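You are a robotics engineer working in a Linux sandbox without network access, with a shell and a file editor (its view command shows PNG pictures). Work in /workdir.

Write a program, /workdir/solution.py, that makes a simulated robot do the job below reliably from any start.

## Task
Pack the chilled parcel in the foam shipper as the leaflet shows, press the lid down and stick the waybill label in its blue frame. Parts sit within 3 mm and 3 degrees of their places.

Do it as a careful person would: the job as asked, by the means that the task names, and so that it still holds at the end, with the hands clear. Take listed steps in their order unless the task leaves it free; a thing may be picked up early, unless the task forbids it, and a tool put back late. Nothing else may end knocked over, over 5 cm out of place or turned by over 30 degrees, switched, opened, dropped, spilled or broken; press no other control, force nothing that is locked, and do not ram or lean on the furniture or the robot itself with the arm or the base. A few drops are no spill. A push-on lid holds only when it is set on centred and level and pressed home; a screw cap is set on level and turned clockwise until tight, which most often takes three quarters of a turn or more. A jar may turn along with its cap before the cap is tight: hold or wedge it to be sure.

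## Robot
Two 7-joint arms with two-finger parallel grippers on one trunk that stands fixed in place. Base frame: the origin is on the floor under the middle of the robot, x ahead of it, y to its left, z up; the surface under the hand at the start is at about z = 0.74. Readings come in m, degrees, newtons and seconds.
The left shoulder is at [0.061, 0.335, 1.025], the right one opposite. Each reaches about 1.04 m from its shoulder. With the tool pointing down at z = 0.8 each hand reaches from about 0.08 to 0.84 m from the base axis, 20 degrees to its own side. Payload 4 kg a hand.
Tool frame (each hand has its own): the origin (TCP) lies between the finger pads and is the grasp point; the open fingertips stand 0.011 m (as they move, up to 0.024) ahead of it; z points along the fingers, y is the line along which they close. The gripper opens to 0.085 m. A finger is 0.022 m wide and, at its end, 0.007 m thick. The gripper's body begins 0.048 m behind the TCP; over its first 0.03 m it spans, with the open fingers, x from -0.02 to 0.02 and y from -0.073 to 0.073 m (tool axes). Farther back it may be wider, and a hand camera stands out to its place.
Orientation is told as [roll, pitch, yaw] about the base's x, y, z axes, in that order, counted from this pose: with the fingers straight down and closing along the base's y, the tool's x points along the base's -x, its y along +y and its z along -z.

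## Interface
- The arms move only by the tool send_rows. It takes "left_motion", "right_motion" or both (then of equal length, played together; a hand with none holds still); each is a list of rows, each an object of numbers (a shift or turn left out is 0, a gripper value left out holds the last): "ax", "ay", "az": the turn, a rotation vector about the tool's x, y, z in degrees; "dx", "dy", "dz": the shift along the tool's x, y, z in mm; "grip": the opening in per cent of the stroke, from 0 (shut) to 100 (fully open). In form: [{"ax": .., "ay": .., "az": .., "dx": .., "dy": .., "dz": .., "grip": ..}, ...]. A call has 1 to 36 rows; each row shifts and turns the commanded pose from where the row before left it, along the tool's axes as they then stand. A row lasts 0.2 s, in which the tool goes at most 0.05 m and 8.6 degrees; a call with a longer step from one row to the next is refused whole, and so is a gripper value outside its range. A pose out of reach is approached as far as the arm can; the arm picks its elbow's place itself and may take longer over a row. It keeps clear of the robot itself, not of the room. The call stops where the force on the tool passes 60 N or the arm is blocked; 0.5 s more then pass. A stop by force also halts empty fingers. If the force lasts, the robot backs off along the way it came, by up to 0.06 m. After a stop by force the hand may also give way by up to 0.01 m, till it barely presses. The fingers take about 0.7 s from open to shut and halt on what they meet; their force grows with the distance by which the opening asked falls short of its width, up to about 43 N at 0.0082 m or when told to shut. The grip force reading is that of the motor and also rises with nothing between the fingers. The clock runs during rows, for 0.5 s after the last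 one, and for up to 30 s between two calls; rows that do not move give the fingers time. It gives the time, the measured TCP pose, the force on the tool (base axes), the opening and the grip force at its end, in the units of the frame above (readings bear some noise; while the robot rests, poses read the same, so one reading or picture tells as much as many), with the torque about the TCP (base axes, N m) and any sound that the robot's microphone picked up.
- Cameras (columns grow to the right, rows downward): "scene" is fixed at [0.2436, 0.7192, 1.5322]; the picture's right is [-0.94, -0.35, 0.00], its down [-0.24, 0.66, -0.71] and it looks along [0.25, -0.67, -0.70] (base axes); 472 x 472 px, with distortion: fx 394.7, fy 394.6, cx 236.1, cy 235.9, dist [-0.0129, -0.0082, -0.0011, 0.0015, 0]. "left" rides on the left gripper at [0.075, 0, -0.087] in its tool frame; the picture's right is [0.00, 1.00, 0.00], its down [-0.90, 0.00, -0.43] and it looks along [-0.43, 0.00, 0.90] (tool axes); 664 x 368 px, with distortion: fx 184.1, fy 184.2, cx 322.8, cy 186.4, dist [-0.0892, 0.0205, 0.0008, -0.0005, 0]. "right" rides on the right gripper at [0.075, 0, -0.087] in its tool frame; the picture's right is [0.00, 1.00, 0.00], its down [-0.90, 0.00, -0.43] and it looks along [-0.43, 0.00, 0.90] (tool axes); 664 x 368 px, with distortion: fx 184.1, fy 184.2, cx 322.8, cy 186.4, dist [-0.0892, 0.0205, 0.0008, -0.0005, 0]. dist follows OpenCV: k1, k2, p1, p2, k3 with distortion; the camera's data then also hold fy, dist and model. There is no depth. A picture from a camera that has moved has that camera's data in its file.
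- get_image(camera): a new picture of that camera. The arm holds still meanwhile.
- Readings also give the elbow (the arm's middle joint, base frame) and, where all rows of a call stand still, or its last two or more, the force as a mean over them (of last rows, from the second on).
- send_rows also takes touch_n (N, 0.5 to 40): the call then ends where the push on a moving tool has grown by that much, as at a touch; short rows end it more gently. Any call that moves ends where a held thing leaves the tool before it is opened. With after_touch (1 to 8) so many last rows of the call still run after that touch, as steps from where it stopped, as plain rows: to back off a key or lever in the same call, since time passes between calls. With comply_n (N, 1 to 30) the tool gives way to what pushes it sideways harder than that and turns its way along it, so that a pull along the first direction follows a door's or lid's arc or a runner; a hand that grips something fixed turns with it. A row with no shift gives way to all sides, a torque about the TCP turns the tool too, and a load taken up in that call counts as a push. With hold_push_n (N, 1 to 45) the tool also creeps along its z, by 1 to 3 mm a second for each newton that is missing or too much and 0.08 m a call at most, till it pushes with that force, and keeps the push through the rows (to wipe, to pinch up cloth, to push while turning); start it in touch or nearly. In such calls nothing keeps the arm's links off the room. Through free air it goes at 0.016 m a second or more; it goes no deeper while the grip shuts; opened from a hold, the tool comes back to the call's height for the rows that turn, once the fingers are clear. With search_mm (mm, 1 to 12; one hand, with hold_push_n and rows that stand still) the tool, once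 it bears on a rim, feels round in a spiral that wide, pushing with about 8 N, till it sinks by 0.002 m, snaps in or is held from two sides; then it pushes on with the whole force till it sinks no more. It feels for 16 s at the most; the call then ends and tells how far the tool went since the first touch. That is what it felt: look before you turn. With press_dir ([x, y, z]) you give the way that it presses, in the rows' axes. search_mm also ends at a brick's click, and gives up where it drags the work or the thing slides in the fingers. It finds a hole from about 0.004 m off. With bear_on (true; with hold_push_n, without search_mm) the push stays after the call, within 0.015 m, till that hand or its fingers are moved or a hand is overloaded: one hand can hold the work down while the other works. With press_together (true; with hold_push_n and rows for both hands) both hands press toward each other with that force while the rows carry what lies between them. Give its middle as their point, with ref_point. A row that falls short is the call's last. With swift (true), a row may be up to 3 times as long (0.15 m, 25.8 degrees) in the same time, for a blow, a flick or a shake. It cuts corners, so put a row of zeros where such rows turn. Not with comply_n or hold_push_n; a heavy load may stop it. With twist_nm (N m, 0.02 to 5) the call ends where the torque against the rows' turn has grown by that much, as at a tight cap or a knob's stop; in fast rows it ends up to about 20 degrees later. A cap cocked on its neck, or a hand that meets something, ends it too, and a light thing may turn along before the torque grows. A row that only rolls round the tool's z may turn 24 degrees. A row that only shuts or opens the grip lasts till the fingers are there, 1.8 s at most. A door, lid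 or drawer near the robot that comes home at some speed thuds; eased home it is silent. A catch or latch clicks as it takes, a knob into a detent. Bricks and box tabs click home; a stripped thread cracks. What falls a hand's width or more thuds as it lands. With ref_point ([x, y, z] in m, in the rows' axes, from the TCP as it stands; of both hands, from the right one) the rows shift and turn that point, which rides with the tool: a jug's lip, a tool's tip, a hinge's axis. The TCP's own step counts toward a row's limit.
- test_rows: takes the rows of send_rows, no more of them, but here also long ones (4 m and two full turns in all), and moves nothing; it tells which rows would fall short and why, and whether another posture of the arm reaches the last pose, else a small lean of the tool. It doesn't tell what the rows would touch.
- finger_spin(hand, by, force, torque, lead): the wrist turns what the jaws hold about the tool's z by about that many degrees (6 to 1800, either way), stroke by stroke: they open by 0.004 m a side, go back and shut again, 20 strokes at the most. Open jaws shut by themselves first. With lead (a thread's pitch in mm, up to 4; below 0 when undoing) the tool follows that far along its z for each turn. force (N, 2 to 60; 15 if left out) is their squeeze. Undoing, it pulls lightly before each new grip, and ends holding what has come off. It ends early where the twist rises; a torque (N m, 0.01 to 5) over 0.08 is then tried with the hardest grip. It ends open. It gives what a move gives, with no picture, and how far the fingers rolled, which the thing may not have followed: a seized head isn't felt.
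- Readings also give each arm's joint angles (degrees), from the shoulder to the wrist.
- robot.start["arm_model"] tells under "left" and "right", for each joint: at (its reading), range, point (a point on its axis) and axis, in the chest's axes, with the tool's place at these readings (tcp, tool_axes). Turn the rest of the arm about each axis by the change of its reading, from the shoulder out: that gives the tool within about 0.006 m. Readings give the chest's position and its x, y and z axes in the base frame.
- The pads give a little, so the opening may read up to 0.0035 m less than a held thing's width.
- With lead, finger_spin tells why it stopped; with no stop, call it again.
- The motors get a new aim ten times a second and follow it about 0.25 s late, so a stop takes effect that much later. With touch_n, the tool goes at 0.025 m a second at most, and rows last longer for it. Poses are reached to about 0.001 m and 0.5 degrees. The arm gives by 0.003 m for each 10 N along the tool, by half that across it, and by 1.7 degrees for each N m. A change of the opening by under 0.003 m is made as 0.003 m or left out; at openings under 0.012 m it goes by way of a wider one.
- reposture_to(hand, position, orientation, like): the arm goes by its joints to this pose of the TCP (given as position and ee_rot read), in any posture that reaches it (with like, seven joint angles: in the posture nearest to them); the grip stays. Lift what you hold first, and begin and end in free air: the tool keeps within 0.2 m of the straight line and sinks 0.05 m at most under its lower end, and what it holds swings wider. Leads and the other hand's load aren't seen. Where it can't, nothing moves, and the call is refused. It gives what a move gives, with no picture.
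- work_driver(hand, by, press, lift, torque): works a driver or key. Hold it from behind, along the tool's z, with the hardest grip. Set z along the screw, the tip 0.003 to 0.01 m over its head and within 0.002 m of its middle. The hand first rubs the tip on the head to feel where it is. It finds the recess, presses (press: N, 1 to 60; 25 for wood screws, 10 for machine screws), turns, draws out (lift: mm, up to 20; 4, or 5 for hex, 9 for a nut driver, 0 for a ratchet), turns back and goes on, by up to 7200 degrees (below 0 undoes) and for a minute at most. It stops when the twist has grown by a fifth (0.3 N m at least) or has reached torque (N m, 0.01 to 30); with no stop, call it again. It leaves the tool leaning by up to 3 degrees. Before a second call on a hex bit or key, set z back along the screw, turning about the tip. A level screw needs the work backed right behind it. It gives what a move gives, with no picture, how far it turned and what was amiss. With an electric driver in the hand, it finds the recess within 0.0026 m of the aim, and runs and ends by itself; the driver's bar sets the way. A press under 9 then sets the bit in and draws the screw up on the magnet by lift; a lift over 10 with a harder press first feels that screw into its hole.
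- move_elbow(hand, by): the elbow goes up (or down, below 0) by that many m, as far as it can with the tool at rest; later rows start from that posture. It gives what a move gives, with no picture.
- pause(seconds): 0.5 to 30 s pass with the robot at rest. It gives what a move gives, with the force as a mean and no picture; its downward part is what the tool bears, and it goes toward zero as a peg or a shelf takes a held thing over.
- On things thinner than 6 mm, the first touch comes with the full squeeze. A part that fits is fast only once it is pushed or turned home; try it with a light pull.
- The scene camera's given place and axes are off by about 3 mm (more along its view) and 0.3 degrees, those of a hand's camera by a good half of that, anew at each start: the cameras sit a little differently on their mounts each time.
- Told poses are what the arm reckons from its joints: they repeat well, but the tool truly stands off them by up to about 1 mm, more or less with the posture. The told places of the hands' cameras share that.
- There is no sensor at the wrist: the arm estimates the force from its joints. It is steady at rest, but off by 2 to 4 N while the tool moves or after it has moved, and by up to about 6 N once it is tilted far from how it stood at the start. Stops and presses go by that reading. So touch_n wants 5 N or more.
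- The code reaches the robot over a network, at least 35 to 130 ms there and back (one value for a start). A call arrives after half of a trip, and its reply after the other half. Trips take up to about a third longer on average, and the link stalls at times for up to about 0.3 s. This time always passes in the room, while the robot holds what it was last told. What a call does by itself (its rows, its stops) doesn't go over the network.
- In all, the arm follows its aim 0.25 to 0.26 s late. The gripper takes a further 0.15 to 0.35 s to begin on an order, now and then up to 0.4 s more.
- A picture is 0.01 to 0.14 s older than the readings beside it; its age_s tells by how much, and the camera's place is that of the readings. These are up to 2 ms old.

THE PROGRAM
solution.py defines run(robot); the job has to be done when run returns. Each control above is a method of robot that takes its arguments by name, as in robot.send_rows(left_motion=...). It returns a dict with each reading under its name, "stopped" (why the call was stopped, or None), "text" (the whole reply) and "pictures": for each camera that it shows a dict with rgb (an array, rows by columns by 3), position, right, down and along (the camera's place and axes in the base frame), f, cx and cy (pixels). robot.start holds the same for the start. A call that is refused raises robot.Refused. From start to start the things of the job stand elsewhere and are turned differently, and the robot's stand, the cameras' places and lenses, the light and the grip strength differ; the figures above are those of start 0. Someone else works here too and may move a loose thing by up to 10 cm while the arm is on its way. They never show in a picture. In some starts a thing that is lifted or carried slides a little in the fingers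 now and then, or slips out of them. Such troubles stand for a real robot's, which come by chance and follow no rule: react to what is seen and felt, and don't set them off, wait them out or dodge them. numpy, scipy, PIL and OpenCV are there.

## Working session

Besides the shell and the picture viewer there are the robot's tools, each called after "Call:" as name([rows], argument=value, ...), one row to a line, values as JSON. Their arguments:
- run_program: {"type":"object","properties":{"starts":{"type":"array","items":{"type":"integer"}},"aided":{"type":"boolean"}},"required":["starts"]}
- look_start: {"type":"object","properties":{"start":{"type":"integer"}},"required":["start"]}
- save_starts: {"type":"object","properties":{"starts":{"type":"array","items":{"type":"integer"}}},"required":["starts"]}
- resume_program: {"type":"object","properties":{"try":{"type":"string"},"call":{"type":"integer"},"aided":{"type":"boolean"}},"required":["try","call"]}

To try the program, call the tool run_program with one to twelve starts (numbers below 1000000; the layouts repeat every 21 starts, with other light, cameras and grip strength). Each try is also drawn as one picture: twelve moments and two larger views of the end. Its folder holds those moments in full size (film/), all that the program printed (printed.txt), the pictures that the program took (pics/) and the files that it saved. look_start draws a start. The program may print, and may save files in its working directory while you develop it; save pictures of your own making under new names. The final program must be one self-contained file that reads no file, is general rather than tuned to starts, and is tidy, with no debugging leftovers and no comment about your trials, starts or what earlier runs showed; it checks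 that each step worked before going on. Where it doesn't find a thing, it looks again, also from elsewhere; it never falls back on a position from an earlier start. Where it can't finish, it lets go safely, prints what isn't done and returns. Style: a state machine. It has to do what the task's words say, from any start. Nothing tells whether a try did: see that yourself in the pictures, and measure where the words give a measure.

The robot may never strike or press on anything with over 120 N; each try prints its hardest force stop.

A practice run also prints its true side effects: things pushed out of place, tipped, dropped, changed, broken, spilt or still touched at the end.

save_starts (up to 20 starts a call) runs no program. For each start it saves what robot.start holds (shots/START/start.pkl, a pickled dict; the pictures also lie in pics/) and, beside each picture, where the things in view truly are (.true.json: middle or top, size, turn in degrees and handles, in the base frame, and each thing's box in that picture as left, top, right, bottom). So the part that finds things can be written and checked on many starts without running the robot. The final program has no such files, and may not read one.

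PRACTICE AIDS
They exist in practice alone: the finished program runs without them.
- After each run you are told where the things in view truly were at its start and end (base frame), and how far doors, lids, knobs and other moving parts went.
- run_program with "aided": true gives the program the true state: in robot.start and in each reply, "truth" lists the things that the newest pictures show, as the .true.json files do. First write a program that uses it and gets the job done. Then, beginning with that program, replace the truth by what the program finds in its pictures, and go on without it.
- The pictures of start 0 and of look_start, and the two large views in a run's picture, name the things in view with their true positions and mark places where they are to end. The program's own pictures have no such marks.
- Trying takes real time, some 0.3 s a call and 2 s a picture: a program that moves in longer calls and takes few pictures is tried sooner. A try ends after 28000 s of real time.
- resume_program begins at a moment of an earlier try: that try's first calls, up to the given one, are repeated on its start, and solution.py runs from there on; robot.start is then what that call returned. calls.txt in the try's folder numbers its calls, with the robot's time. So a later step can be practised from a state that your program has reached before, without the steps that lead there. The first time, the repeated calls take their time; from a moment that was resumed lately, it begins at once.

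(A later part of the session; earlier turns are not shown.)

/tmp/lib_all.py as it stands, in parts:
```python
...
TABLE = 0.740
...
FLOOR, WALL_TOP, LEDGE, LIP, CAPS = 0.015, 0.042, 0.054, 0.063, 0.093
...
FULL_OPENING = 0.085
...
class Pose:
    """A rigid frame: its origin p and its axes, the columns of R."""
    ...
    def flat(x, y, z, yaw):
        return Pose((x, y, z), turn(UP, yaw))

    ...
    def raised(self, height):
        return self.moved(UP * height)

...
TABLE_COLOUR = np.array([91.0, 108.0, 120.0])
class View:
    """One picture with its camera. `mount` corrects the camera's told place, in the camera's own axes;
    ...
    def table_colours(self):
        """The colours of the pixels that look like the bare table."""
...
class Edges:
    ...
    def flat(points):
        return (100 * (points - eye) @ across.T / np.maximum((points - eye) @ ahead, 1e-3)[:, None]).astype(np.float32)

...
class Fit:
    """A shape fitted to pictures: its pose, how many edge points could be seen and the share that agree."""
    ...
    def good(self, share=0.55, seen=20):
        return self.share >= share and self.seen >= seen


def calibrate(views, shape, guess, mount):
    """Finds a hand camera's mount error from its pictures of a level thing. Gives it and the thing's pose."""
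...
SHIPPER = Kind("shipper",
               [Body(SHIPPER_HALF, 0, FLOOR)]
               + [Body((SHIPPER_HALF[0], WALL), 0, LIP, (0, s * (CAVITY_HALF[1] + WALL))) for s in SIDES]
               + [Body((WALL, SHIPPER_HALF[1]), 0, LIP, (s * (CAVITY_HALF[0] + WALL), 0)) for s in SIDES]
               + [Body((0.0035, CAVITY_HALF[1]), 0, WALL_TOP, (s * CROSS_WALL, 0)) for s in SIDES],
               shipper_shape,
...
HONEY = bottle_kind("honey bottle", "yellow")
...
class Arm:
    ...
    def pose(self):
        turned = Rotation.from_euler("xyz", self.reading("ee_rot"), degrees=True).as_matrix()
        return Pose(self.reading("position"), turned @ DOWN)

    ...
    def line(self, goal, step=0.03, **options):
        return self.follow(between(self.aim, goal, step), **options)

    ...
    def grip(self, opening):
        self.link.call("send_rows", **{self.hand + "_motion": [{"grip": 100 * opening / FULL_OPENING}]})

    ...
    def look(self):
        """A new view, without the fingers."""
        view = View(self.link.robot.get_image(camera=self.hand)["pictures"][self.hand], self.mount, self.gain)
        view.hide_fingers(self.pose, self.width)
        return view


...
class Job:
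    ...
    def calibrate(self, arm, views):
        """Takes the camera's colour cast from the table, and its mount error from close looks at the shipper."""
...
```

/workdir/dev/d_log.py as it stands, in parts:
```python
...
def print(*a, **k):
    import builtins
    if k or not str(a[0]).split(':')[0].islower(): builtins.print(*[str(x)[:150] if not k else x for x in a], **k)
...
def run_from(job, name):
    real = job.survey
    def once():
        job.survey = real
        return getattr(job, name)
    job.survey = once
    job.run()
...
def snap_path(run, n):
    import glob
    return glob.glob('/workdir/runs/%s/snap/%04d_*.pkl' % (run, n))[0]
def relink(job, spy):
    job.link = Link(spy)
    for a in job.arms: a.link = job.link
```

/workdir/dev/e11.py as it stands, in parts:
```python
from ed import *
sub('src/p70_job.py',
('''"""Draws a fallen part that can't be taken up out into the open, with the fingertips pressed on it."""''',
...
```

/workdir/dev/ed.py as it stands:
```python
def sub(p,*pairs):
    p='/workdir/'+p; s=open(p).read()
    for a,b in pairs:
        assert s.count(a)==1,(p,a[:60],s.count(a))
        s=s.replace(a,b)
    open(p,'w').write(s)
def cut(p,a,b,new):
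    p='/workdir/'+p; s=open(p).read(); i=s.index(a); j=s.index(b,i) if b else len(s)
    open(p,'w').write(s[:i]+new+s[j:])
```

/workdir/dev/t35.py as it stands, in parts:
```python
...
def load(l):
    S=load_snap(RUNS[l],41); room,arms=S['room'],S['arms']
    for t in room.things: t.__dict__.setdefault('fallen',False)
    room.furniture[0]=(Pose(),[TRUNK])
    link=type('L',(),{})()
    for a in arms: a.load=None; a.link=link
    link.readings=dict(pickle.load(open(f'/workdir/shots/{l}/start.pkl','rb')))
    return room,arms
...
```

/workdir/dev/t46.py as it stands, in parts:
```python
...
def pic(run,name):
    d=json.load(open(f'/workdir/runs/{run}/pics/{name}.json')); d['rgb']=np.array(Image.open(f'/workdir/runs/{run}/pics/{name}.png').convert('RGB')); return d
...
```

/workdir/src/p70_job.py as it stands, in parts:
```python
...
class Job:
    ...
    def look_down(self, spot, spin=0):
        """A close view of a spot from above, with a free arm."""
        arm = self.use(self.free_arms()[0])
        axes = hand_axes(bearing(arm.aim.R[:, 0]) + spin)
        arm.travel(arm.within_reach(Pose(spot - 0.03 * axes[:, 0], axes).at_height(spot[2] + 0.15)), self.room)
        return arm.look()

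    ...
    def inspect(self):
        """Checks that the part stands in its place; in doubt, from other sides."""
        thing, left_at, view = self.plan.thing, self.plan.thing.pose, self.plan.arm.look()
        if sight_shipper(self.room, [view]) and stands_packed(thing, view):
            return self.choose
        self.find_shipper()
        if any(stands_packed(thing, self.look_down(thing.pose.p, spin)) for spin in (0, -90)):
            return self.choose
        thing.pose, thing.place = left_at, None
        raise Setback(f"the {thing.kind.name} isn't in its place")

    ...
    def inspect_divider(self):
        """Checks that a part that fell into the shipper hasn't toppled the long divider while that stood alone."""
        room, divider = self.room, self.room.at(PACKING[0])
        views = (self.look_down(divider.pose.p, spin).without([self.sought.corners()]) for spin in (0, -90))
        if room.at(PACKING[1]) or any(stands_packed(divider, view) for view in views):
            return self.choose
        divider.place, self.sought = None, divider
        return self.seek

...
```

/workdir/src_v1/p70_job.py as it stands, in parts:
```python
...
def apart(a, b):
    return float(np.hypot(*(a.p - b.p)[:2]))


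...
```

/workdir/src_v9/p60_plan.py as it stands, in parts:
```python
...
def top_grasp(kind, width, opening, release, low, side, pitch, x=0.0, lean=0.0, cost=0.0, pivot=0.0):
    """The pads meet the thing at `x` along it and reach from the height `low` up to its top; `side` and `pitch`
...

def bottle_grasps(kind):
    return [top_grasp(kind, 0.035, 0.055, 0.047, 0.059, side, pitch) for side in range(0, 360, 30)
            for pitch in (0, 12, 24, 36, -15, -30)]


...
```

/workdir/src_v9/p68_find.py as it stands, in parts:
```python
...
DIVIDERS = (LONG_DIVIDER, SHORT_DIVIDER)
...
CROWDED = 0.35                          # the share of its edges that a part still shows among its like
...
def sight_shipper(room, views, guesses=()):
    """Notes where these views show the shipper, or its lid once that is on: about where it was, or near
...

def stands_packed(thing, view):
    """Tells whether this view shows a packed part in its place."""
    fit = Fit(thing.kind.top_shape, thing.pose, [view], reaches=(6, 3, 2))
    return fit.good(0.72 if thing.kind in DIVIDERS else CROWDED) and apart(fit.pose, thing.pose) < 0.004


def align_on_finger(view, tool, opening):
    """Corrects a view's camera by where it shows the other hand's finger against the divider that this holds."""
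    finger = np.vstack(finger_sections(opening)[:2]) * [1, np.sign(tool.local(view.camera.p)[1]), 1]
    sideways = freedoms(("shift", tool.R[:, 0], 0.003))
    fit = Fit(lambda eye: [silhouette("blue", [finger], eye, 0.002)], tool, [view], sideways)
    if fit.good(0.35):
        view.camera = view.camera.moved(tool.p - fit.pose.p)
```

```bash
cd /workdir/dev; cat t46.py | head -20; cat > t93.py <<'E'
from t46 import *
run = '099_start150'
def V(n, mount=None, gain=1.0): return View(pic(run, '%03d_right' % n), mount, gain)
vs = [V(n) for n in (30, 34, 37, 41, 45, 48)]
gain = (TABLE_COLOUR / np.median(np.vstack([v.table_colours() for v in vs[:3]]), 0)).astype(np.float32)
vs = [V(n, None, gain) for n in (30, 34, 37, 41, 45, 48)]
mount, sh = calibrate(vs, SHIPPER.shape, Pose.flat(0.484, 0.077, TABLE, 4), Pose())
print(sh.p, sh.yaw)
for n in (156, 159, 162, 165, 168, 172, 175):
    v = V(n, mount, gain)
    home = sh @ Pose.flat(0, 0.0302, FLOOR, 0)
    out = []
    for reaches in ((6, 3, 2), (9, 6, 3, 2)):
        f = Fit(HONEY.top_shape, home, [v], reaches=reaches); out.append((round(f.share, 2), f.seen, np.round(1000 * (f.pose.p - home.p)[:2], 1).tolist()))
    print(n, v.camera.p.round(3), out)
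E
python3 t93.py
```

```text
from off import *
from PIL import Image
def pic(run,name):
    d=json.load(open(f'/workdir/runs/{run}/pics/{name}.json')); d['rgb']=np.array(Image.open(f'/workdir/runs/{run}/pics/{name}.png').convert('RGB')); return d
def survey(run):
    names=[os.path.basename(f)[:-5] for f in sorted(glob.glob(f'/workdir/runs/{run}/pics/*.json')) if '000_' not in f][:12]
    views=[];gains={}
    for h in ('right','left'):
        vs=[View(pic(run,n)) for n in names if n.endswith(h)]
        for v in vs:
            tool=v.told@Pose(R=np.column_stack([(0,1,0),(-0.9,0,-0.43),(-0.43,0,0.9)])/np.array([1,.9974,.9974]),p=CAMERA_AT).inv()
            v.hide_fingers(tool,0.085); v.tool=tool
        g=(TABLE_COLOUR/np.median(np.vstack([v.table_colours() for v in vs[:3]]),0)).astype(np.float32); gains[h]=g
        for v in vs: v.rgb*=g
        views+=vs
    return views,gains
if __name__=='__main__':
    run=sys.argv[1]
    views,gains=survey(run)
    rack=find_rack(views); print(rack.p,rack.yaw)
[0.4852 0.0774 0.74  ] 4.0138977754973215
156 [0.478 0.184 0.983] [(0.82, 60, [7.0, 2.5]), (0.8, 60, [7.1, 2.6])]
159 [0.353 0.005 0.981] [(0.64, 73, [8.3, 3.0]), (0.79, 72, [10.0, 4.4])]
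162 [0.485 0.162 0.98 ] [(0.16, 58, [3.8, 1.8]), (0.9, 59, [7.3, 2.8])]
165 [0.617 0.005 0.98 ] [(0.41, 73, [3.7, 4.0]), (0.7, 73, [5.5, 3.6])]
168 [0.482 0.152 0.993] [(0.17, 58, [4.7, 1.8]), (0.9, 58, [7.4, 3.1])]
172 [0.528 0.107 0.993] [(0.42, 57, [-0.8, -1.0]), (0.33, 57, [0.4, -1.0])]
175 [ 0.685 -0.061  0.947] [(0.09, 64, [-3.0, 3.5]), (0.29, 62, [-0.3, 7.5])]
```

```bash
cd /workdir/dev; python3 - <<'E'
from ed import *
sub('src/p60_plan.py', ('''def bottle_grasps(kind):
    return [top_grasp(kind, 0.035, 0.055, 0.047, 0.059, side, pitch)''', '''def bottle_grasps(kind):
    """The fingertips keep clear of the bottle's shoulder, so that they don't drag it along as they open."""
    return [top_grasp(kind, 0.035, 0.055, 0.047, 0.061, side, pitch)'''))
cut('src/p68_find.py', 'def stands_packed', 'def align_on_finger', '''def stands_packed(thing, views):
    """Tells whether the clearest of these views shows a packed part in its place."""
    fits = [Fit(thing.kind.top_shape, thing.pose, [view], reaches=(6, 3, 2)) for view in views]
    fit = max(fits, key=lambda fit: fit.share * fit.good(0))
    return fit.good(0.72 if thing.kind in DIVIDERS else CROWDED) and apart(fit.pose, thing.pose) < 0.003


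''')
sub('src/p70_job.py', ('''        thing, left_at, view = self.plan.thing, self.plan.thing.pose, self.plan.arm.look()
        if sight_shipper(self.room, [view]) and stands_packed(thing, view):
''', '''        thing, left_at, views = self.plan.thing, self.plan.thing.pose, [self.plan.arm.look()]
        if sight_shipper(self.room, views) and stands_packed(thing, views):
'''), ('''        if any(stands_packed(thing, self.look_down(thing.pose.p, spin)) for spin in (0, -90)):
''', '''        if stands_packed(thing, views + [self.look_down(thing.pose.p, spin) for spin in (0, -90)]):
'''), ('any(stands_packed(divider, view) for view in views)', 'any(stands_packed(divider, [view]) for view in views)'))
E
cd ..; ls runs/072_start80/snap | tr '\n' ' '; cat src/p45_room.py | sed -n 1,107p
cat > dev/x51.py <<'E'
RESUME = (snap_path('072_start80', 164), 'inspect')
def HOOK(job, spy):
    relink(job, spy)
    arm = job.plan.arm
    for a in job.arms: a.aim = a.pose
    arm.grip(0.047); arm.line(arm.aim.raised(0.06), 0.012); arm.grip(FULL_OPENING)
    run_from(job, 'inspect')
N = [0]
def STOP_AT(job, name):
    N[0] += name == 'let_go'
    return name == 'choose' and N[0] >= 2 and job.plan and job.plan.thing.place
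E
./mk.sh dev/x51.py
```

```text
0040_choose.pkl 0058_choose.pkl 0075_choose.pkl 0092_choose.pkl 0114_choose.pkl 0131_choose.pkl 0147_choose.pkl 0164_choose.pkl 0180_choose.pkl 0197_choose.pkl 0213_choose.pkl 0232_choose.pkl 0249_choose.pkl 0266_choose.pkl 0287_choose.pkl 0301_choose.pkl 0306_pinch_label.pkl 0314_post_watcher.pkl 0317_lay_label.pkl 0323_stick_label.pkl 0332_choose.pkl 0384_choose.pkl 

# ---------------------------------------------------------------- the room

class Thing:
    """A thing of the job where it was last seen; `place` is its place in the shipper once it is packed.
    It is `fallen` if it doesn't stand on the table or in the rack."""

    def __init__(self, kind, pose, fallen=False):
        self.kind, self.pose, self.place, self.fallen, self.tried = kind, pose, None, fallen, []

    def corners(self):
        return self.pose.at(self.kind.corners)

    def middle(self):
        return self.pose.at(UP * self.kind.height / 2)

    def note_try(self, tool):
        self.tried.append((self.middle(), tool))

    def tries(self, tool):
        """How often a hand has already come for the thing like this, while it lay where it lies."""
        fingers = np.outer((0, -0.03), UP)
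        return sum(np.linalg.norm(tool.at(fingers) - other.at(fingers)) < 0.018 for middle, other in self.tried
                   if np.linalg.norm(middle - self.middle()) < 0.008)

    def likeliest(self, pose):
        """Of the poses in which the thing looks the same, the one that is turned least from its last."""
        spin = pose.yaw - self.pose.yaw
        return pose @ Pose.flat(0, 0, 0, wrap(spin, self.kind.period) - spin) if self.kind.period else pose


# The leaflet, in the axes of its face.
LEAFLET = Body((0.214, 0.155), -0.1, 0.002)
LEAFLET_EDGES = rectangle("light", (0.212, 0.155), 0.0, pitch=0.008, trim=0.006)
# The furniture, in the axes of the divider rack, whose y faces the robot. The leaflets lean at about LEAFLET_FACE.
LEAFLET_FACE = Pose((0, -0.058, 0), turn((1, 0, 0), -60)) @ Pose((0, -0.155, 0))
NEXT_LEAFLET_AT = -0.755
NEXT_STATIONS = [Body((0.205, 0.1125), 0, 0.092, (-0.655, 0.1425)), Body((0.2, 0.3), 0, 0.07, (0.79, 0.1))]
BACK_WALL = Body((1.0, 0.1), 0, 1.0, (0, -0.35))
TRUNK = Body((0.13, 0.42), 0, 1.15)
DISPENSER = Body((0.060, 0.059), -LABEL_LEVEL, 0, (0.019, 0))


class Room:
    """What stands on the table."""

    def __init__(self):
        self.things, self.dispenser = [], None
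        self.furniture = [(Pose(), [TRUNK])]

    def furnish(self, rack, leaflet):
        """Notes the rack, the leaflet and the furniture round them."""
        self.things.append(Thing(RACK, rack))
        self.furniture += [(leaflet, [LEAFLET]), (rack @ Pose((NEXT_LEAFLET_AT, 0, 0)) @ LEAFLET_FACE, [LEAFLET]),
                           (rack, NEXT_STATIONS + [BACK_WALL])]

    def all(self, kind):
        return [thing for thing in self.things if thing.kind is kind]

    def one(self, kind):
        return next(iter(self.all(kind)), None)

    def loose(self, kind):
        return [thing for thing in self.all(kind) if not thing.place]

    def at(self, place):
        return next((thing for thing in self.things if thing.place is place), None)

    def in_shipper(self, pose):
        return bool((np.abs(self.one(SHIPPER).pose.local(pose.p)[:2]) < SHIPPER_HALF).all())

    def move(self, thing, pose):
        """Notes a thing's new pose. What is packed goes along with the shipper."""
        pose = thing.likeliest(pose)
        if thing.kind is SHIPPER:
            for packed in self.things:
                if packed.place:
                    packed.pose = pose @ thing.pose.inv() @ packed.pose
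        thing.pose = pose

    def obstacles(self, without=None):
        found = self.furniture + [(t.pose, t.kind.bodies) for t in self.things if t is not without]
        return found + [(self.dispenser, [DISPENSER])] if self.dispenser else found

    def gaps(self, points, without=None, heed=0.04):
        """The distances of these points from the table, and then from each obstacle that lies within `heed`."""
        gaps = [points[:, 2].min() - TABLE, heed]
        for pose, bodies in self.obstacles(without):
            local = pose.local(points)
            low, high = local.min(0) - heed, local.max(0) + heed
            gaps += [body.distance(local).min() for body in bodies
                     if (body.centre + body.half > low).all() and (body.centre - body.half < high).all()]
        return np.array(gaps)

    def ground(self, spot):
        """The height at which fingertips come to rest at this spot: on the table, or on the rack's base."""
        point = self.one(RACK).pose.local(np.r_[spot[:2], TABLE][None])
        return TABLE + RACK_TOP * (RACK.bodies[0].distance(point)[0] < 0.007)

    def hides(self, points, eye, without):
        """Tells for each point whether a thing stands between it and the eye."""
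        return np.any([body.hides(thing.pose.local(points), thing.pose.local(eye))
                       for thing in self.things if thing is not without for body in thing.kind.bodies], 0)

    def highest(self, without=None):
        return max([TABLE + 0.095] + [thing.corners()[:, 2].max() for thing in self.things if thing is not without])
```

Call:
resume_program(try="072_start80", call=160, aided=true)

```text
start 80: the program ran to its end; ended at 328 s after 86 calls; force stops 0; side effects: none; picture: runs/108_start80/film.png
truly, at the start (base frame, m): foam shipper middle [0.56, 0.039, 0.771], turned -90.0 degrees; long divider middle [0.763, 0.03, 0.767], turned -90.0 degrees; short divider middle [0.725, 0.03, 0.767], turned -90.0 degrees; short divider middle [0.687, 0.03, 0.767], turned -90.0 degrees; chilli sauce bottle middle [0.82, -0.355, 0.779], turned -18.0 degrees; honey bottle middle [0.491, -0.213, 0.779], turned -82.0 degrees; chilli sauce bottle middle [0.41, -0.133, 0.779], turned -147.0 degrees; chilli sauce bottle middle [0.366, -0.329, 0.779], turned -45.0 degrees; honey bottle middle [0.584, -0.179, 0.779], turned 76.0 degrees; chilli sauce bottle middle [0.602, -0.364, 0.779], turned 113.0 degrees; ice brick middle [0.371, 0.121, 0.774], turned 21.0 degrees; ice brick middle [0.617, 0.398, 0.774], turned 116.0 degrees; ice brick middle [0.82, 0.329, 0.774], turned 35.0 degrees; ice brick middle [0.428, 0.413, 0.774], turned 18.0 degrees; foam lid middle [0.62, 0.278, 0.777], turned 0.0 degrees; waybill label middle [0.735, -0.246, 0.815], turned -88.0 degrees
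truly, at the end (base frame, m): foam shipper middle [0.561, 0.039, 0.771], turned -90.0 degrees; long divider middle [0.561, 0.039, 0.777], turned -90.0 degrees; short divider middle [0.56, 0.069, 0.777], turned 0.0 degrees; short divider middle [0.561, 0.008, 0.777], turned 0.0 degrees; chilli sauce bottle middle [0.82, -0.355, 0.779], turned -18.0 degrees; honey bottle middle [0.53, 0.039, 0.794], turned -109.0 degrees; chilli sauce bottle middle [0.593, -0.022, 0.794], turned -120.0 degrees; chilli sauce bottle middle [0.592, 0.1, 0.794], turned 1.0 degrees; honey bottle middle [0.591, 0.039, 0.794], turned 45.0 degrees; chilli sauce bottle middle [0.53, -0.021, 0.794], turned 108.0 degrees; ice brick middle [0.371, 0.121, 0.774], turned 21.0 degrees; ice brick middle [0.617, 0.398, 0.774], turned 116.0 degrees; ice brick middle [0.82, 0.329, 0.774], turned 35.0 degrees; ice brick middle [0.428, 0.413, 0.774], turned 18.0 degrees; foam lid middle [0.62, 0.278, 0.777], turned 0.0 degrees; waybill label middle [0.735, -0.246, 0.815], turned -88.0 degrees
```

```bash
cd /workdir; grep -v "note_slide" runs/108_start80/log.txt | cut -c1-170
```

```text
  #165 t229.1 send_ r n1 [0.532, -0.0216, 0.8349] F [-1.2, 0.9, -0.9] w 0.0471 0.0 q [31, 46, -3, 77, 3, 57, -35] 
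  #166 t231.1 send_ r n7 [0.5321, -0.0223, 0.8954] F [-0.6, 0.4, -2.4] w 0.0471 0.1 q [31, 42, -4, 74, 2, 65, -35] 
  #167 t232.4 send_ r n1 [0.5321, -0.0223, 0.8953] F [-0.7, 0.2, -2.4] w 0.0851 0.0 q [31, 42, -4, 74, 2, 65, -35] 
== inspect #167 t232.4 
  #168 pic right | true-believed box [-3.6, 0.3, 0.0] yaw 0.0 tilt 0 | shipper [-0.3, 0.1] -0.2
     fit[sight_shipper] share 1.00 n178 shift [0.0, 0.0, 0.0] turn 0.0
     fit[stands_packed] share 0.87 n61 shift [0.5, -3.4, 0.0] turn 2.2
  #170 t234.3 send_ r n5 [0.4573, -0.0934, 0.8692] F [-0.6, 0.6, 1.2] w 0.0851 0.1 q [54, 25, 17, 120, 28, 18, -66] 
  #171 pic right | true-believed box [-3.6, 0.3, 0.0] yaw 0.0 tilt 0 | shipper [-0.3, 0.1] -0.2
  #173 t236.7 send_ r n6 [0.5543, 0.0391, 0.9095] F [-0.2, -1.3, -0.4] w 0.0851 0.0 q [32, 58, -6, 40, -1, 92, -35] 
  #174 pic right | true-believed box [-3.6, 0.3, 0.0] yaw 0.0 tilt 0 | shipper [-0.3, 0.1] -0.2
  #176 t238.7 send_ r n6 [0.4564, 0.1707, 0.8699] F [-0.6, 2.0, 0.8] w 0.0851 0.1 q [68, 46, 11, 77, 19, 47, -72] 
  #177 pic right | true-believed box [-3.6, 0.3, 0.0] yaw 0.0 tilt 0 | shipper [-0.3, 0.1] -0.2
     fit[sight_shipper] share 0.78 n488 shift [-0.0, -0.0, 0.0] turn 0.1
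     fit[sight_shipper] share 0.77 n495 shift [1.2, 1.2, 0.0] turn 2.1
     fit[sight_shipper] share 0.38 n526 shift [1.1, -1.7, 0.0] turn 2.1
     fit[sight_shipper] share 0.40 n495 shift [1.2, -1.8, 0.0] turn 2.1
     fit[sight_shipper] share 0.40 n490 shift [1.0, -2.3, 0.0] turn 2.1
  #179 t241.1 send_ r n6 [0.5011, -0.0217, 0.9056] F [-0.2, 0.9, 0.1] w 0.0851 0.1 q [33, 38, -4, 79, 2, 63, -36] 
  #180 pic right | true-believed box [-3.7, 0.2, 0.0] yaw 0.0 tilt 0 | shipper [-0.2, 0.1] -0.1
  #182 t244.4 send_ r n13 [0.5313, 0.0088, 0.9051] F [-0.4, 0.9, 0.1] w 0.0851 0.1 q [45, 44, 19, 69, -14, 69, -116] 
  #183 pic right | true-believed box [-3.7, 0.2, 0.0] yaw 0.0 tilt 0 | shipper [-0.2, 0.1] -0.1
     fit[stands_packed] share 0.87 n61 shift [0.6, -3.4, 0.0] turn 2.2
     fit[stands_packed] share 0.89 n57 shift [0.1, -3.5, 0.0] turn 3.0
     fit[stands_packed] share 0.88 n57 shift [0.4, -4.0, 0.0] turn 0.2
!! setback the chilli sauce bottle isn't in its place
== recover #183 t244.4 
  #184 t245.4 send_ r n2 [0.5313, 0.0086, 0.9054] F [-0.3, 1.1, -0.1] w 0.0851 0.1 q [45, 44, 19, 69, -14, 69, -116] 
  #185 t246.4 send_ l n2 [0.4194, 0.4503, 1.0189] F [0.8, -0.6, 0.5] w 0.0849 0.2 q [-10, 12, 10, 99, -2, 70, 21] 
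== seek #185 t246.4 
  #187 t249.5 send_ r n12 [0.5071, 0.1448, 0.9237] F [0.5, 1.6, 1.3] w 0.0851 0.1 q [65, 52, 17, 53, 11, 74, -87] 
  #188 pic right
  #190 t251.4 send_ r n6 [0.5248, -0.0179, 0.9641] F [-0.7, 1.0, -1.7] w 0.0851 0.0 q [29, 42, 2, 61, -12, 84, -56] 
  #191 pic right
  #193 t253.5 send_ r n6 [0.3757, -0.0844, 0.9232] F [0.7, 1.0, 2.0] w 0.0851 0.2 q [76, 20, 26, 114, 22, 46, -97] 
  #194 pic right
     fit[sight_shipper] share 1.00 n506 shift [-0.4, 0.4, 0.0] turn 0.0
     fit[locate] share 0.80 n193 shift [0.1, -3.4, 0.0] turn 4.2
== choose #194 t253.5 
     FOUND chilli sauce bottle [0.531, -0.025, 0.794] tilt 0 False ('err', [-0.4, -0.2, 0.0], 'tilt', 0)
== approach #194 t253.5 chilli sauce bottle right pitch 0 lean 0 depth 17 cost 1
  #196 t257.3 send_ r n13 [0.5316, -0.0246, 0.8735] F [-1.7, 0.0, -0.5] w 0.0552 0.1 q [29, 43, -7, 76, 5, 62, -2] 
  #197 pic right | true-believed base [-0.4, -0.2, 0.0] yaw 0.0 tilt 0 | shipper [0.1, -0.3] -0.1
     fit[locate] share 0.60 n62 shift [0.3, -0.2, 0.0] turn 1.0
== take #197 t257.3 
  #198 t258.4 send_ r n2 [0.5316, -0.0245, 0.861] F [0.4, 1.2, 2.1] w 0.0552 0.0 q [29, 44, -7, 77, 5, 60, -1] 
  #199 t260.1 send_ r n6 [0.5317, -0.0253, 0.8393] F [-2.5, 0.9, 0.5] w 0.0552 0.0 q [29, 46, -7, 78, 6, 57, -1] 
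  #200 t262.0 send_ r n1 [0.5318, -0.0253, 0.8397] F [-2.1, 0.5, 0.6] w 0.0357 22.8 q [29, 46, -7, 78, 6, 57, -1] 
  #201 t263.3 send_ r n4 [0.5315, -0.0249, 0.8599] F [-0.8, -0.1, -2.6] w 0.0357 22.9 q [29, 44, -7, 77, 5, 60, -1] 
== carry #201 t263.3 
  #203 t266.2 send_ r n11 [0.531, -0.0209, 0.9393] F [-1.0, 0.5, -0.1] w 0.0357 23.4 q [23, 41, -20, 69, 14, 72, 48] 
  #204 pic right | true-believed tool [-0.2, 0.1, -0.4] yaw 0.0 tilt 0 | shipper [0.1, -0.3] -0.1
     fit[sight_shipper] share 1.00 n117 shift [0.4, 0.1, 0.0] turn 0.0
== insert #204 t266.2 
  #205 t269.1 send_ r n11 [0.5305, -0.0212, 0.8927] F [-0.6, 0.1, -0.9] w 0.0357 22.4 q [23, 44, -20, 74, 15, 65, 46] 
  #206 t273.7 send_ r n23 [0.5306, -0.0206, 0.8393] F [-0.3, 1.3, 1.9] w 0.0357 23.0 q [23, 47, -19, 77, 16, 58, 45] stopped in row 20 (right hand): the force on the tool
== let_go #206 t273.7 
     LETGO [0.3, 0.6, -0.4]
  #207 t274.9 send_ r n1 [0.5305, -0.0206, 0.8392] F [0.0, 1.3, 1.5] w 0.0467 0.1 q [23, 47, -19, 77, 16, 58, 45] 
  #208 t276.6 send_ r n6 [0.5309, -0.0211, 0.8944] F [0.4, 1.1, -1.1] w 0.0467 0.0 q [23, 44, -20, 73, 15, 66, 47] 
  #209 t278.0 send_ r n1 [0.5309, -0.0211, 0.8944] F [0.4, 1.2, -1.0] w 0.0849 0.0 q [23, 44, -20, 73, 15, 66, 47] 
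== inspect #209 t278.0 
  #210 pic right | true-believed box [-0.1, 1.2, 0.0] yaw 0.0 tilt 0 | shipper [-0.3, -0.4] -0.1
     fit[sight_shipper] share 1.00 n164 shift [-0.0, 0.1, 0.0] turn 0.0
     fit[stands_packed] share 0.70 n61 shift [-0.5, 0.4, 0.0] turn 0.1
== choose #210 t278.0 
== approach #210 t278.0 chilli sauce bottle right pitch 0 lean 0 depth 17 cost 1
  #212 t281.5 send_ r n13 [0.3668, -0.3301, 0.8598] F [-1.1, 1.3, -0.5] w 0.0547 0.1 q [1, 17, 1, 128, -1, 35, 7] 
  #213 pic right | true-believed base [-0.2, 0.2, 0.0] yaw 0.0 tilt 0 | shipper [-0.2, -0.4] -0.1
== choose #213 t281.5 
== approach #213 t281.5 chilli sauce bottle right pitch 0 lean 0 depth 17 cost 1
  #215 t283.6 send_ r n6 [0.367, -0.3293, 0.8596] F [0.1, 0.4, 0.5] w 0.0547 0.0 q [-3, 18, -4, 127, 2, 35, 25] 
  #216 pic right | true-believed base [-0.6, -0.5, 0.0] yaw 0.0 tilt 0 | shipper [-0.2, -0.4] -0.1
== take #216 t283.6 
  #217 t284.7 send_ r n2 [0.3676, -0.3295, 0.8466] F [0.2, 1.2, 1.8] w 0.0547 0.1 q [-3, 20, -4, 128, 3, 32, 27] 
  #218 t286.4 send_ r n6 [0.3673, -0.3298, 0.8242] F [-0.3, 0.4, 0.8] w 0.0547 0.1 q [-3, 23, -4, 130, 3, 27, 27] 
  #219 t287.4 send_ r n2 [0.3667, -0.3286, 0.8243] F [0.3, 0.4, -0.2] w 0.0547 0.0 q [-3, 23, -4, 130, 3, 27, 26] 
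  #220 t288.6 send_ r n1 [0.3668, -0.3286, 0.8243] F [0.3, 0.6, 0.1] w 0.0357 22.7 q [-3, 23, -4, 130, 3, 27, 26] 
  #221 t289.9 send_ r n4 [0.366, -0.3286, 0.8444] F [-3.0, 1.2, -3.6] w 0.0357 22.8 q [-3, 20, -4, 129, 3, 32, 27] 
== carry #221 t289.9 
  #223 t291.6 send_ r n16 [0.3922, -0.2777, 0.9396] F [-1.6, -0.8, -0.3] w 0.0 19.1 q [2, 12, -8, 115, 2, 53, 22] stopped in row 6 (right hand): the held thing left the t
!! setback the right arm was stopped on its way
== recover #223 t291.6 
  #224 t292.6 send_ r n2 [0.3923, -0.2777, 0.9395] F [-1.3, -1.0, 0.4] w 0.0 18.6 q [2, 12, -8, 115, 2, 53, 22] 
  #225 t293.6 send_ l n2 [0.4194, 0.4503, 1.0189] F [0.3, -0.8, 0.7] w 0.0849 0.0 q [-10, 12, 10, 99, -2, 70, 21] 
== retry #225 t293.6 
== seek #225 t293.6 
  #227 t296.7 send_ r n12 [0.5241, -0.3822, 0.9077] F [-1.6, 0.8, -0.1] w 0.0849 0.1 q [-35, 37, -22, 90, -12, 63, 113] 
  #228 pic right
  #230 t298.7 send_ r n6 [0.3914, -0.2851, 0.9482] F [0.0, 1.7, 0.0] w 0.0849 0.1 q [14, 13, -5, 113, 14, 58, 64] 
  #231 pic right
  #233 t301.1 send_ r n6 [0.2597, -0.3815, 0.9084] F [-0.2, -0.8, 0.3] w 0.0849 0.0 q [-61, 12, -21, 131, -18, 55, 143] 
  #234 pic right
     fit[sight_shipper] share 0.00 n0 shift [0.0, 0.0, 0.0] turn 0.0
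== choose #234 t301.1 
     FOUND chilli sauce bottle [0.371, -0.345, 0.779] tilt 0 False ('err', [-0.6, 0.4, 0.0], 'tilt', 0)
== approach #234 t301.1 chilli sauce bottle right pitch 0 lean 0 depth 17 cost 1
  #236 t305.6 send_ r n17 [0.3708, -0.3454, 0.8582] F [-0.4, 1.3, 0.1] w 0.0547 0.0 q [4, 18, 9, 127, -5, 35, 6] 
  #237 pic right | true-believed base [-0.6, 0.4, 0.0] yaw 0.0 tilt 0 | shipper [-0.2, -0.4] -0.1
== take #237 t305.6 
  #238 t306.7 send_ r n2 [0.3708, -0.345, 0.8458] F [-0.8, 0.3, 0.7] w 0.0547 0.1 q [4, 20, 8, 128, -5, 33, 8] 
  #239 t308.5 send_ r n6 [0.3701, -0.3457, 0.8238] F [-0.5, 0.3, 0.9] w 0.0547 0.1 q [3, 23, 8, 130, -6, 28, 9] 
  #240 t310.4 send_ r n1 [0.3701, -0.3457, 0.8239] F [-0.6, 0.2, 1.1] w 0.0357 22.7 q [3, 23, 8, 130, -6, 28, 9] 
  #241 t311.7 send_ r n4 [0.3708, -0.3449, 0.8439] F [-1.8, 0.9, -2.0] w 0.0357 23.3 q [4, 20, 8, 128, -5, 32, 8] 
== carry #241 t311.7 
  #243 t315.8 send_ r n16 [0.5907, 0.0997, 0.9383] F [-1.5, 1.1, -0.7] w 0.0357 22.5 q [37, 62, -8, 24, 8, 94, 20] 
  #244 pic right | true-believed tool [-0.4, -0.8, 0.4] yaw 0.0 tilt 0 | shipper [-0.2, -0.4] -0.1
     fit[sight_shipper] share 1.00 n113 shift [0.5, -0.5, 0.0] turn 0.1
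== insert #244 t315.8 
  #245 t318.8 send_ r n11 [0.5915, 0.099, 0.8918] F [-0.7, 1.0, -1.6] w 0.0357 23.1 q [37, 62, -9, 32, 8, 86, 19] 
  #246 t323.4 send_ r n23 [0.5919, 0.0994, 0.8386] F [-0.9, -0.8, 1.4] w 0.0357 23.0 q [36, 64, -8, 38, 8, 78, 18] stopped in row 20 (right hand): the force on the tool c
== let_go #246 t323.4 
     LETGO [0.6, -0.4, -0.3]
  #247 t324.6 send_ r n1 [0.592, 0.0994, 0.8388] F [-0.7, -0.8, 1.2] w 0.0467 0.0 q [36, 64, -8, 38, 8, 78, 18] 
  #248 t326.4 send_ r n6 [0.592, 0.0992, 0.8948] F [-0.9, -0.6, -1.9] w 0.0467 0.1 q [37, 62, -8, 32, 8, 86, 19] 
  #249 t327.7 send_ r n1 [0.592, 0.0991, 0.8949] F [-0.7, -0.6, -1.7] w 0.0849 0.1 q [37, 62, -8, 32, 8, 86, 19] 
== inspect #249 t327.7 
  #250 pic right | true-believed box [0.8, -0.2, 0.0] yaw 0.0 tilt 0 | shipper [-0.7, 0.1] -0.1
     fit[sight_shipper] share 1.00 n99 shift [-0.2, 0.2, 0.0] turn 0.0
     fit[stands_packed] share 0.77 n61 shift [0.6, 0.3, 0.0] turn 0.4
== choose #250 t327.7 
== end t327.7
```

```bash
cd /workdir; cat src/p*.py > solution.py; cat > dev/t94.py <<'E'
import glob, pickle, numpy as np, sys
H = {'long divider': [(0, 0)], 'short divider': [(30, 0), (-30, 0)], 'honey bottle': [(0, 30.2), (0, -30.2)],
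     'chilli sauce bottle': [(60.2 * a, 30.2 * b) for a in (1, -1) for b in (1, -1)], 'ice brick': [(107.5 * a, 30 * b) for a in (1, -1) for b in (1, -1)]}
n = 0
for f in sorted(glob.glob('/workdir/runs/*/pics.pkl')):
    run = f.split('/')[-2]
    if int(run[:3]) < 60 or run[:3] in ('073', '074'): continue
    best = None
    with open(f, 'rb') as fh:
        while True:
            try: st, cam, _, _, truth, k = pickle.load(fh)
            except Exception: break
            if not truth or st != 'inspect': continue
            sh = [t for t in truth if t['name'] == 'foam shipper']
            if not sh: continue
            c, a = np.array(sh[0]['centre'][:2]), np.radians(sh[0]['yaw']); R = np.array([[np.cos(a), -np.sin(a)], [np.sin(a), np.cos(a)]]); out = []
            for t in truth:
                if t['name'] in H:
                    p = 1000 * (np.array(t['centre'][:2]) - c) @ R; e = min(np.hypot(*(p - h)) for h in H[t['name']])
                    if e < 25: out.append((round(e, 1), 0 if 'bottle' in t['name'] else abs((t['yaw'] - sh[0]['yaw'] + 45) % 90 - 45), t['tilt'], t['name']))
            if len(out) >= 11: best = out
    if best:
        n += 1; print(run, len(best), 'mm', max(best)[0], max(best)[3][:6], 'yaw', max(b[1] for b in best), 'tilt', max(b[2] for b in best))
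print(n)
E
timeout 200 python3 dev/t94.py
```

```text
069_start54 13 mm 1.7 ice br yaw 1.0 tilt 0
069_start55 12 mm 1.5 ice br yaw 1.0 tilt 0
069_start56 13 mm 1.9 ice br yaw 0.0 tilt 0
069_start57 13 mm 1.8 chilli yaw 1.0 tilt 0
069_start58 13 mm 2.2 ice br yaw 1.0 tilt 0
069_start59 13 mm 2.5 ice br yaw 1.0 tilt 0
069_start60 13 mm 2.1 ice br yaw 1.0 tilt 0
069_start61 13 mm 1.3 ice br yaw 1.0 tilt 0
069_start63 12 mm 1.9 chilli yaw 1.0 tilt 0
069_start64 13 mm 1.9 ice br yaw 1.0 tilt 0
069_start65 13 mm 1.7 ice br yaw 0.0 tilt 0
069_start66 13 mm 1.4 short  yaw 0.0 tilt 0
070_start12 13 mm 1.7 ice br yaw 1.0 tilt 0
070_start55 13 mm 1.6 honey  yaw 0.0 tilt 0
070_start58 13 mm 1.4 chilli yaw 0.0 tilt 0
070_start61 13 mm 1.8 ice br yaw 1.0 tilt 0
070_start63 13 mm 1.7 honey  yaw 1.0 tilt 0
070_start67 13 mm 1.8 ice br yaw 0.0 tilt 0
070_start68 13 mm 1.7 ice br yaw 1.0 tilt 0
070_start69 13 mm 2.0 ice br yaw 1.0 tilt 0
070_start70 13 mm 2.2 chilli yaw 1.0 tilt 0
070_start71 13 mm 2.4 ice br yaw 1.0 tilt 0
070_start72 13 mm 2.2 honey  yaw 1.0 tilt 0
070_start73 13 mm 2.4 ice br yaw 0.0 tilt 0
071_start63 13 mm 1.7 honey  yaw 1.0 tilt 0
072_start74 13 mm 2.0 ice br yaw 0.0 tilt 0
072_start75 13 mm 2.0 ice br yaw 0.0 tilt 0
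072_start76 13 mm 1.6 honey  yaw 0.0 tilt 0
072_start77 13 mm 1.5 ice br yaw 0.0 tilt 0
072_start78 13 mm 1.8 ice br yaw 1.0 tilt 0
072_start79 13 mm 1.5 ice br yaw 0.0 tilt 0
072_start80 13 mm 2.8 chilli yaw 0.0 tilt 0
072_start81 13 mm 1.9 honey  yaw 0.0 tilt 0
072_start82 13 mm 1.5 ice br yaw 1.0 tilt 0
072_start84 13 mm 1.7 chilli yaw 1.0 tilt 0
072_start85 13 mm 1.4 ice br yaw 0.0 tilt 0
080_start87 13 mm 1.1 short  yaw 1.0 tilt 0
080_start88 13 mm 2.1 ice br yaw 1.0 tilt 0
080_start89 13 mm 1.8 chilli yaw 1.0 tilt 0
080_start90 13 mm 2.0 ice br yaw 1.0 tilt 0
080_start91 13 mm 1.5 ice br yaw 1.0 tilt 0
080_start92 13 mm 2.9 chilli yaw 1.0 tilt 0
080_start93 13 mm 2.5 ice br yaw 1.0 tilt 0
080_start94 13 mm 2.3 ice br yaw 1.0 tilt 180
080_start95 13 mm 2.4 ice br yaw 0.0 tilt 0
080_start96 13 mm 2.6 ice br yaw 1.0 tilt 0
082_start63 13 mm 2.1 ice br yaw 1.0 tilt 0
082_start72 13 mm 1.8 ice br yaw 0.0 tilt 0
082_start73 13 mm 2.4 ice br yaw 0.0 tilt 0
082_start76 13 mm 1.4 chilli yaw 0.0 tilt 0
082_start97 13 mm 3.7 chilli yaw 1.0 tilt 0
51
```

```bash
cd /workdir; python3 - <<'E'
import pickle, cv2, numpy as np
last=None
with open('runs/080_start94/pics.pkl','rb') as fh:
    while True:
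        try: r=pickle.load(fh)
        except Exception: break
        if r[4] and r[0]=='inspect': last=r
print([t for t in last[4] if t['tilt']>5])
im=np.asarray(last[2]['rgb'])[:, 130:520]
cv2.imwrite('v/brick180.png', cv2.resize(im[...,::-1],None,fx=2.5,fy=2.5,interpolation=cv2.INTER_CUBIC))
E
grep -n -i "upside\|upright\|either way\|symmet" src/*.py | head; grep -E "setback|FOUND" runs/080_start94/log.txt | cut -c1-200; python3 -m py_compile solution.py; awk 'length>120' solution.py | wc -l
```

```text
[{'name': 'ice brick', 'centre': [0.316, -0.121, 0.789], 'size': [0.019, 0.055, 0.068], 'yaw': 7.0, 'tilt': 180, 'foot_top_z': [0.755, 0.823]}]
src/p40_kinds.py:16:    """An upright box in a thing's axes, with its upright edges rounded by `radius`."""
src/p50_arm.py:201:            # The shoulder has turned over; it can only turn back where the upper arm stands upright.
!! setback the right arm was stopped on its way
     FOUND chilli sauce bottle [0.423, -0.273, 0.779] tilt 0 False ('err', [-0.4, 0.1, 0.0], 'tilt', 0)
!! setback the right arm was stopped on its way
     FOUND chilli sauce bottle [0.409, -0.253, 0.779] tilt 0 False ('err', [-0.3, -0.2, 0.0], 'tilt', 0)
!! setback the right arm was stopped on its way
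     FOUND ice brick [0.478, 0.137, 0.775] tilt 27 True ('err', [-0.3, -0.5, -0.6], 'tilt', 153)
!! setback the left arm was stopped on its way
     FOUND ice brick [0.397, 0.118, 0.75] tilt 90 True ('err', [-0.7, 0.3, -0.5], 'tilt', 90)
!! setback the ice brick has slipped out
     FOUND ice brick [0.731, 0.306, 0.774] tilt 0 False ('err', [0.3, -0.0, 0.0], 'tilt', 0)
!! setback the left arm was stopped on its way
     FOUND ice brick [0.635, 0.304, 0.75] tilt 90 True ('err', [-0.5, -0.4, -0.5], 'tilt', 90)
!! setback the left arm was stopped on its way
     FOUND ice brick [0.649, 0.307, 0.75] tilt 90 True ('err', [-0.4, -0.1, -0.5], 'tilt', 90)
0
```

View /workdir/v/brick180.png

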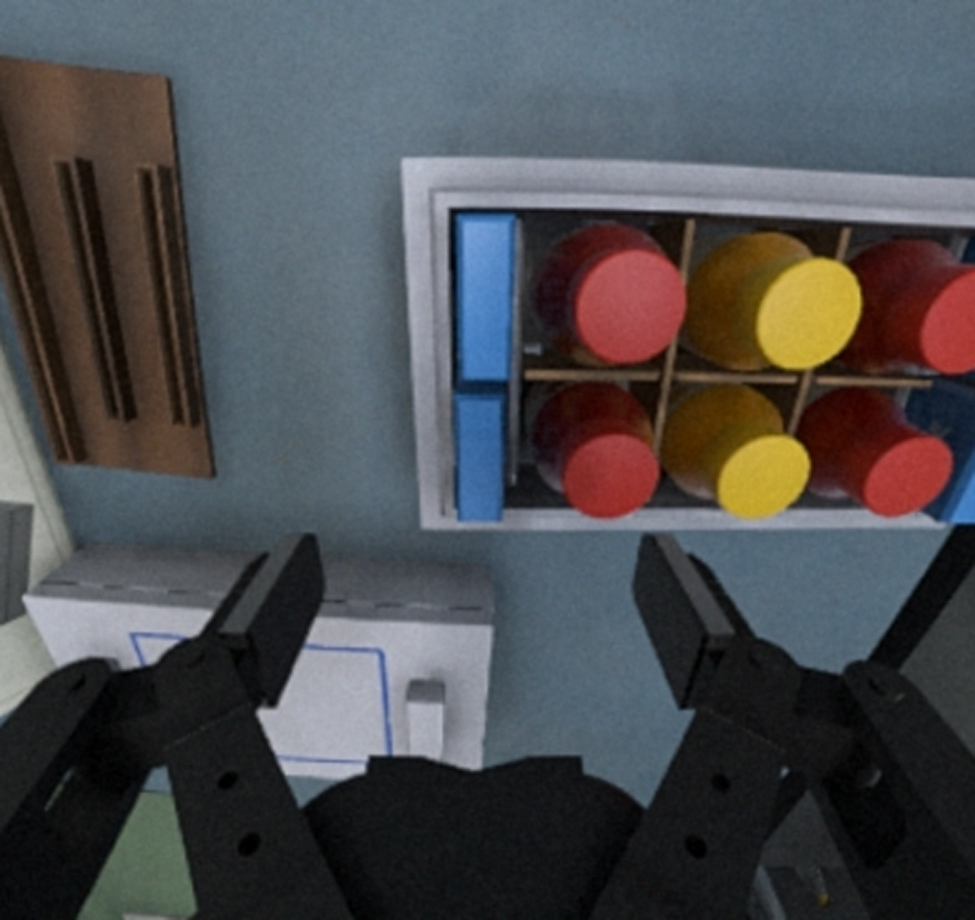

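```bash
cd /workdir; cat src/p*.py > solution.py; cp -r src src_v10; cp solution.py sol_v10.py; diff sol_v9.py sol_v10.py
```

```text
1136c1136,1137
<     return [top_grasp(kind, 0.035, 0.055, 0.047, 0.059, side, pitch) for side in range(0, 360, 30)
---
>     """The fingertips keep clear of the bottle's shoulder, so that they don't drag it along as they open."""
>     return [top_grasp(kind, 0.035, 0.055, 0.047, 0.061, side, pitch) for side in range(0, 360, 30)
1567,1570c1568,1572
< def stands_packed(thing, view):
<     """Tells whether this view shows a packed part in its place."""
<     fit = Fit(thing.kind.top_shape, thing.pose, [view], reaches=(6, 3, 2))
<     return fit.good(0.72 if thing.kind in DIVIDERS else CROWDED) and apart(fit.pose, thing.pose) < 0.004
---
> def stands_packed(thing, views):
>     """Tells whether the clearest of these views shows a packed part in its place."""
>     fits = [Fit(thing.kind.top_shape, thing.pose, [view], reaches=(6, 3, 2)) for view in views]
>     fit = max(fits, key=lambda fit: fit.share * fit.good(0))
>     return fit.good(0.72 if thing.kind in DIVIDERS else CROWDED) and apart(fit.pose, thing.pose) < 0.003
2236,2237c2238,2239
<         thing, left_at, view = self.plan.thing, self.plan.thing.pose, self.plan.arm.look()
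<         if sight_shipper(self.room, [view]) and stands_packed(thing, view):
---
>         thing, left_at, views = self.plan.thing, self.plan.thing.pose, [self.plan.arm.look()]
>         if sight_shipper(self.room, views) and stands_packed(thing, views):
2240c2242
<         if any(stands_packed(thing, self.look_down(thing.pose.p, spin)) for spin in (0, -90)):
---
>         if stands_packed(thing, views + [self.look_down(thing.pose.p, spin) for spin in (0, -90)]):
2464c2466
<         if room.at(PACKING[1]) or any(stands_packed(divider, view) for view in views):
---
>         if room.at(PACKING[1]) or any(stands_packed(divider, [view]) for view in views):
```

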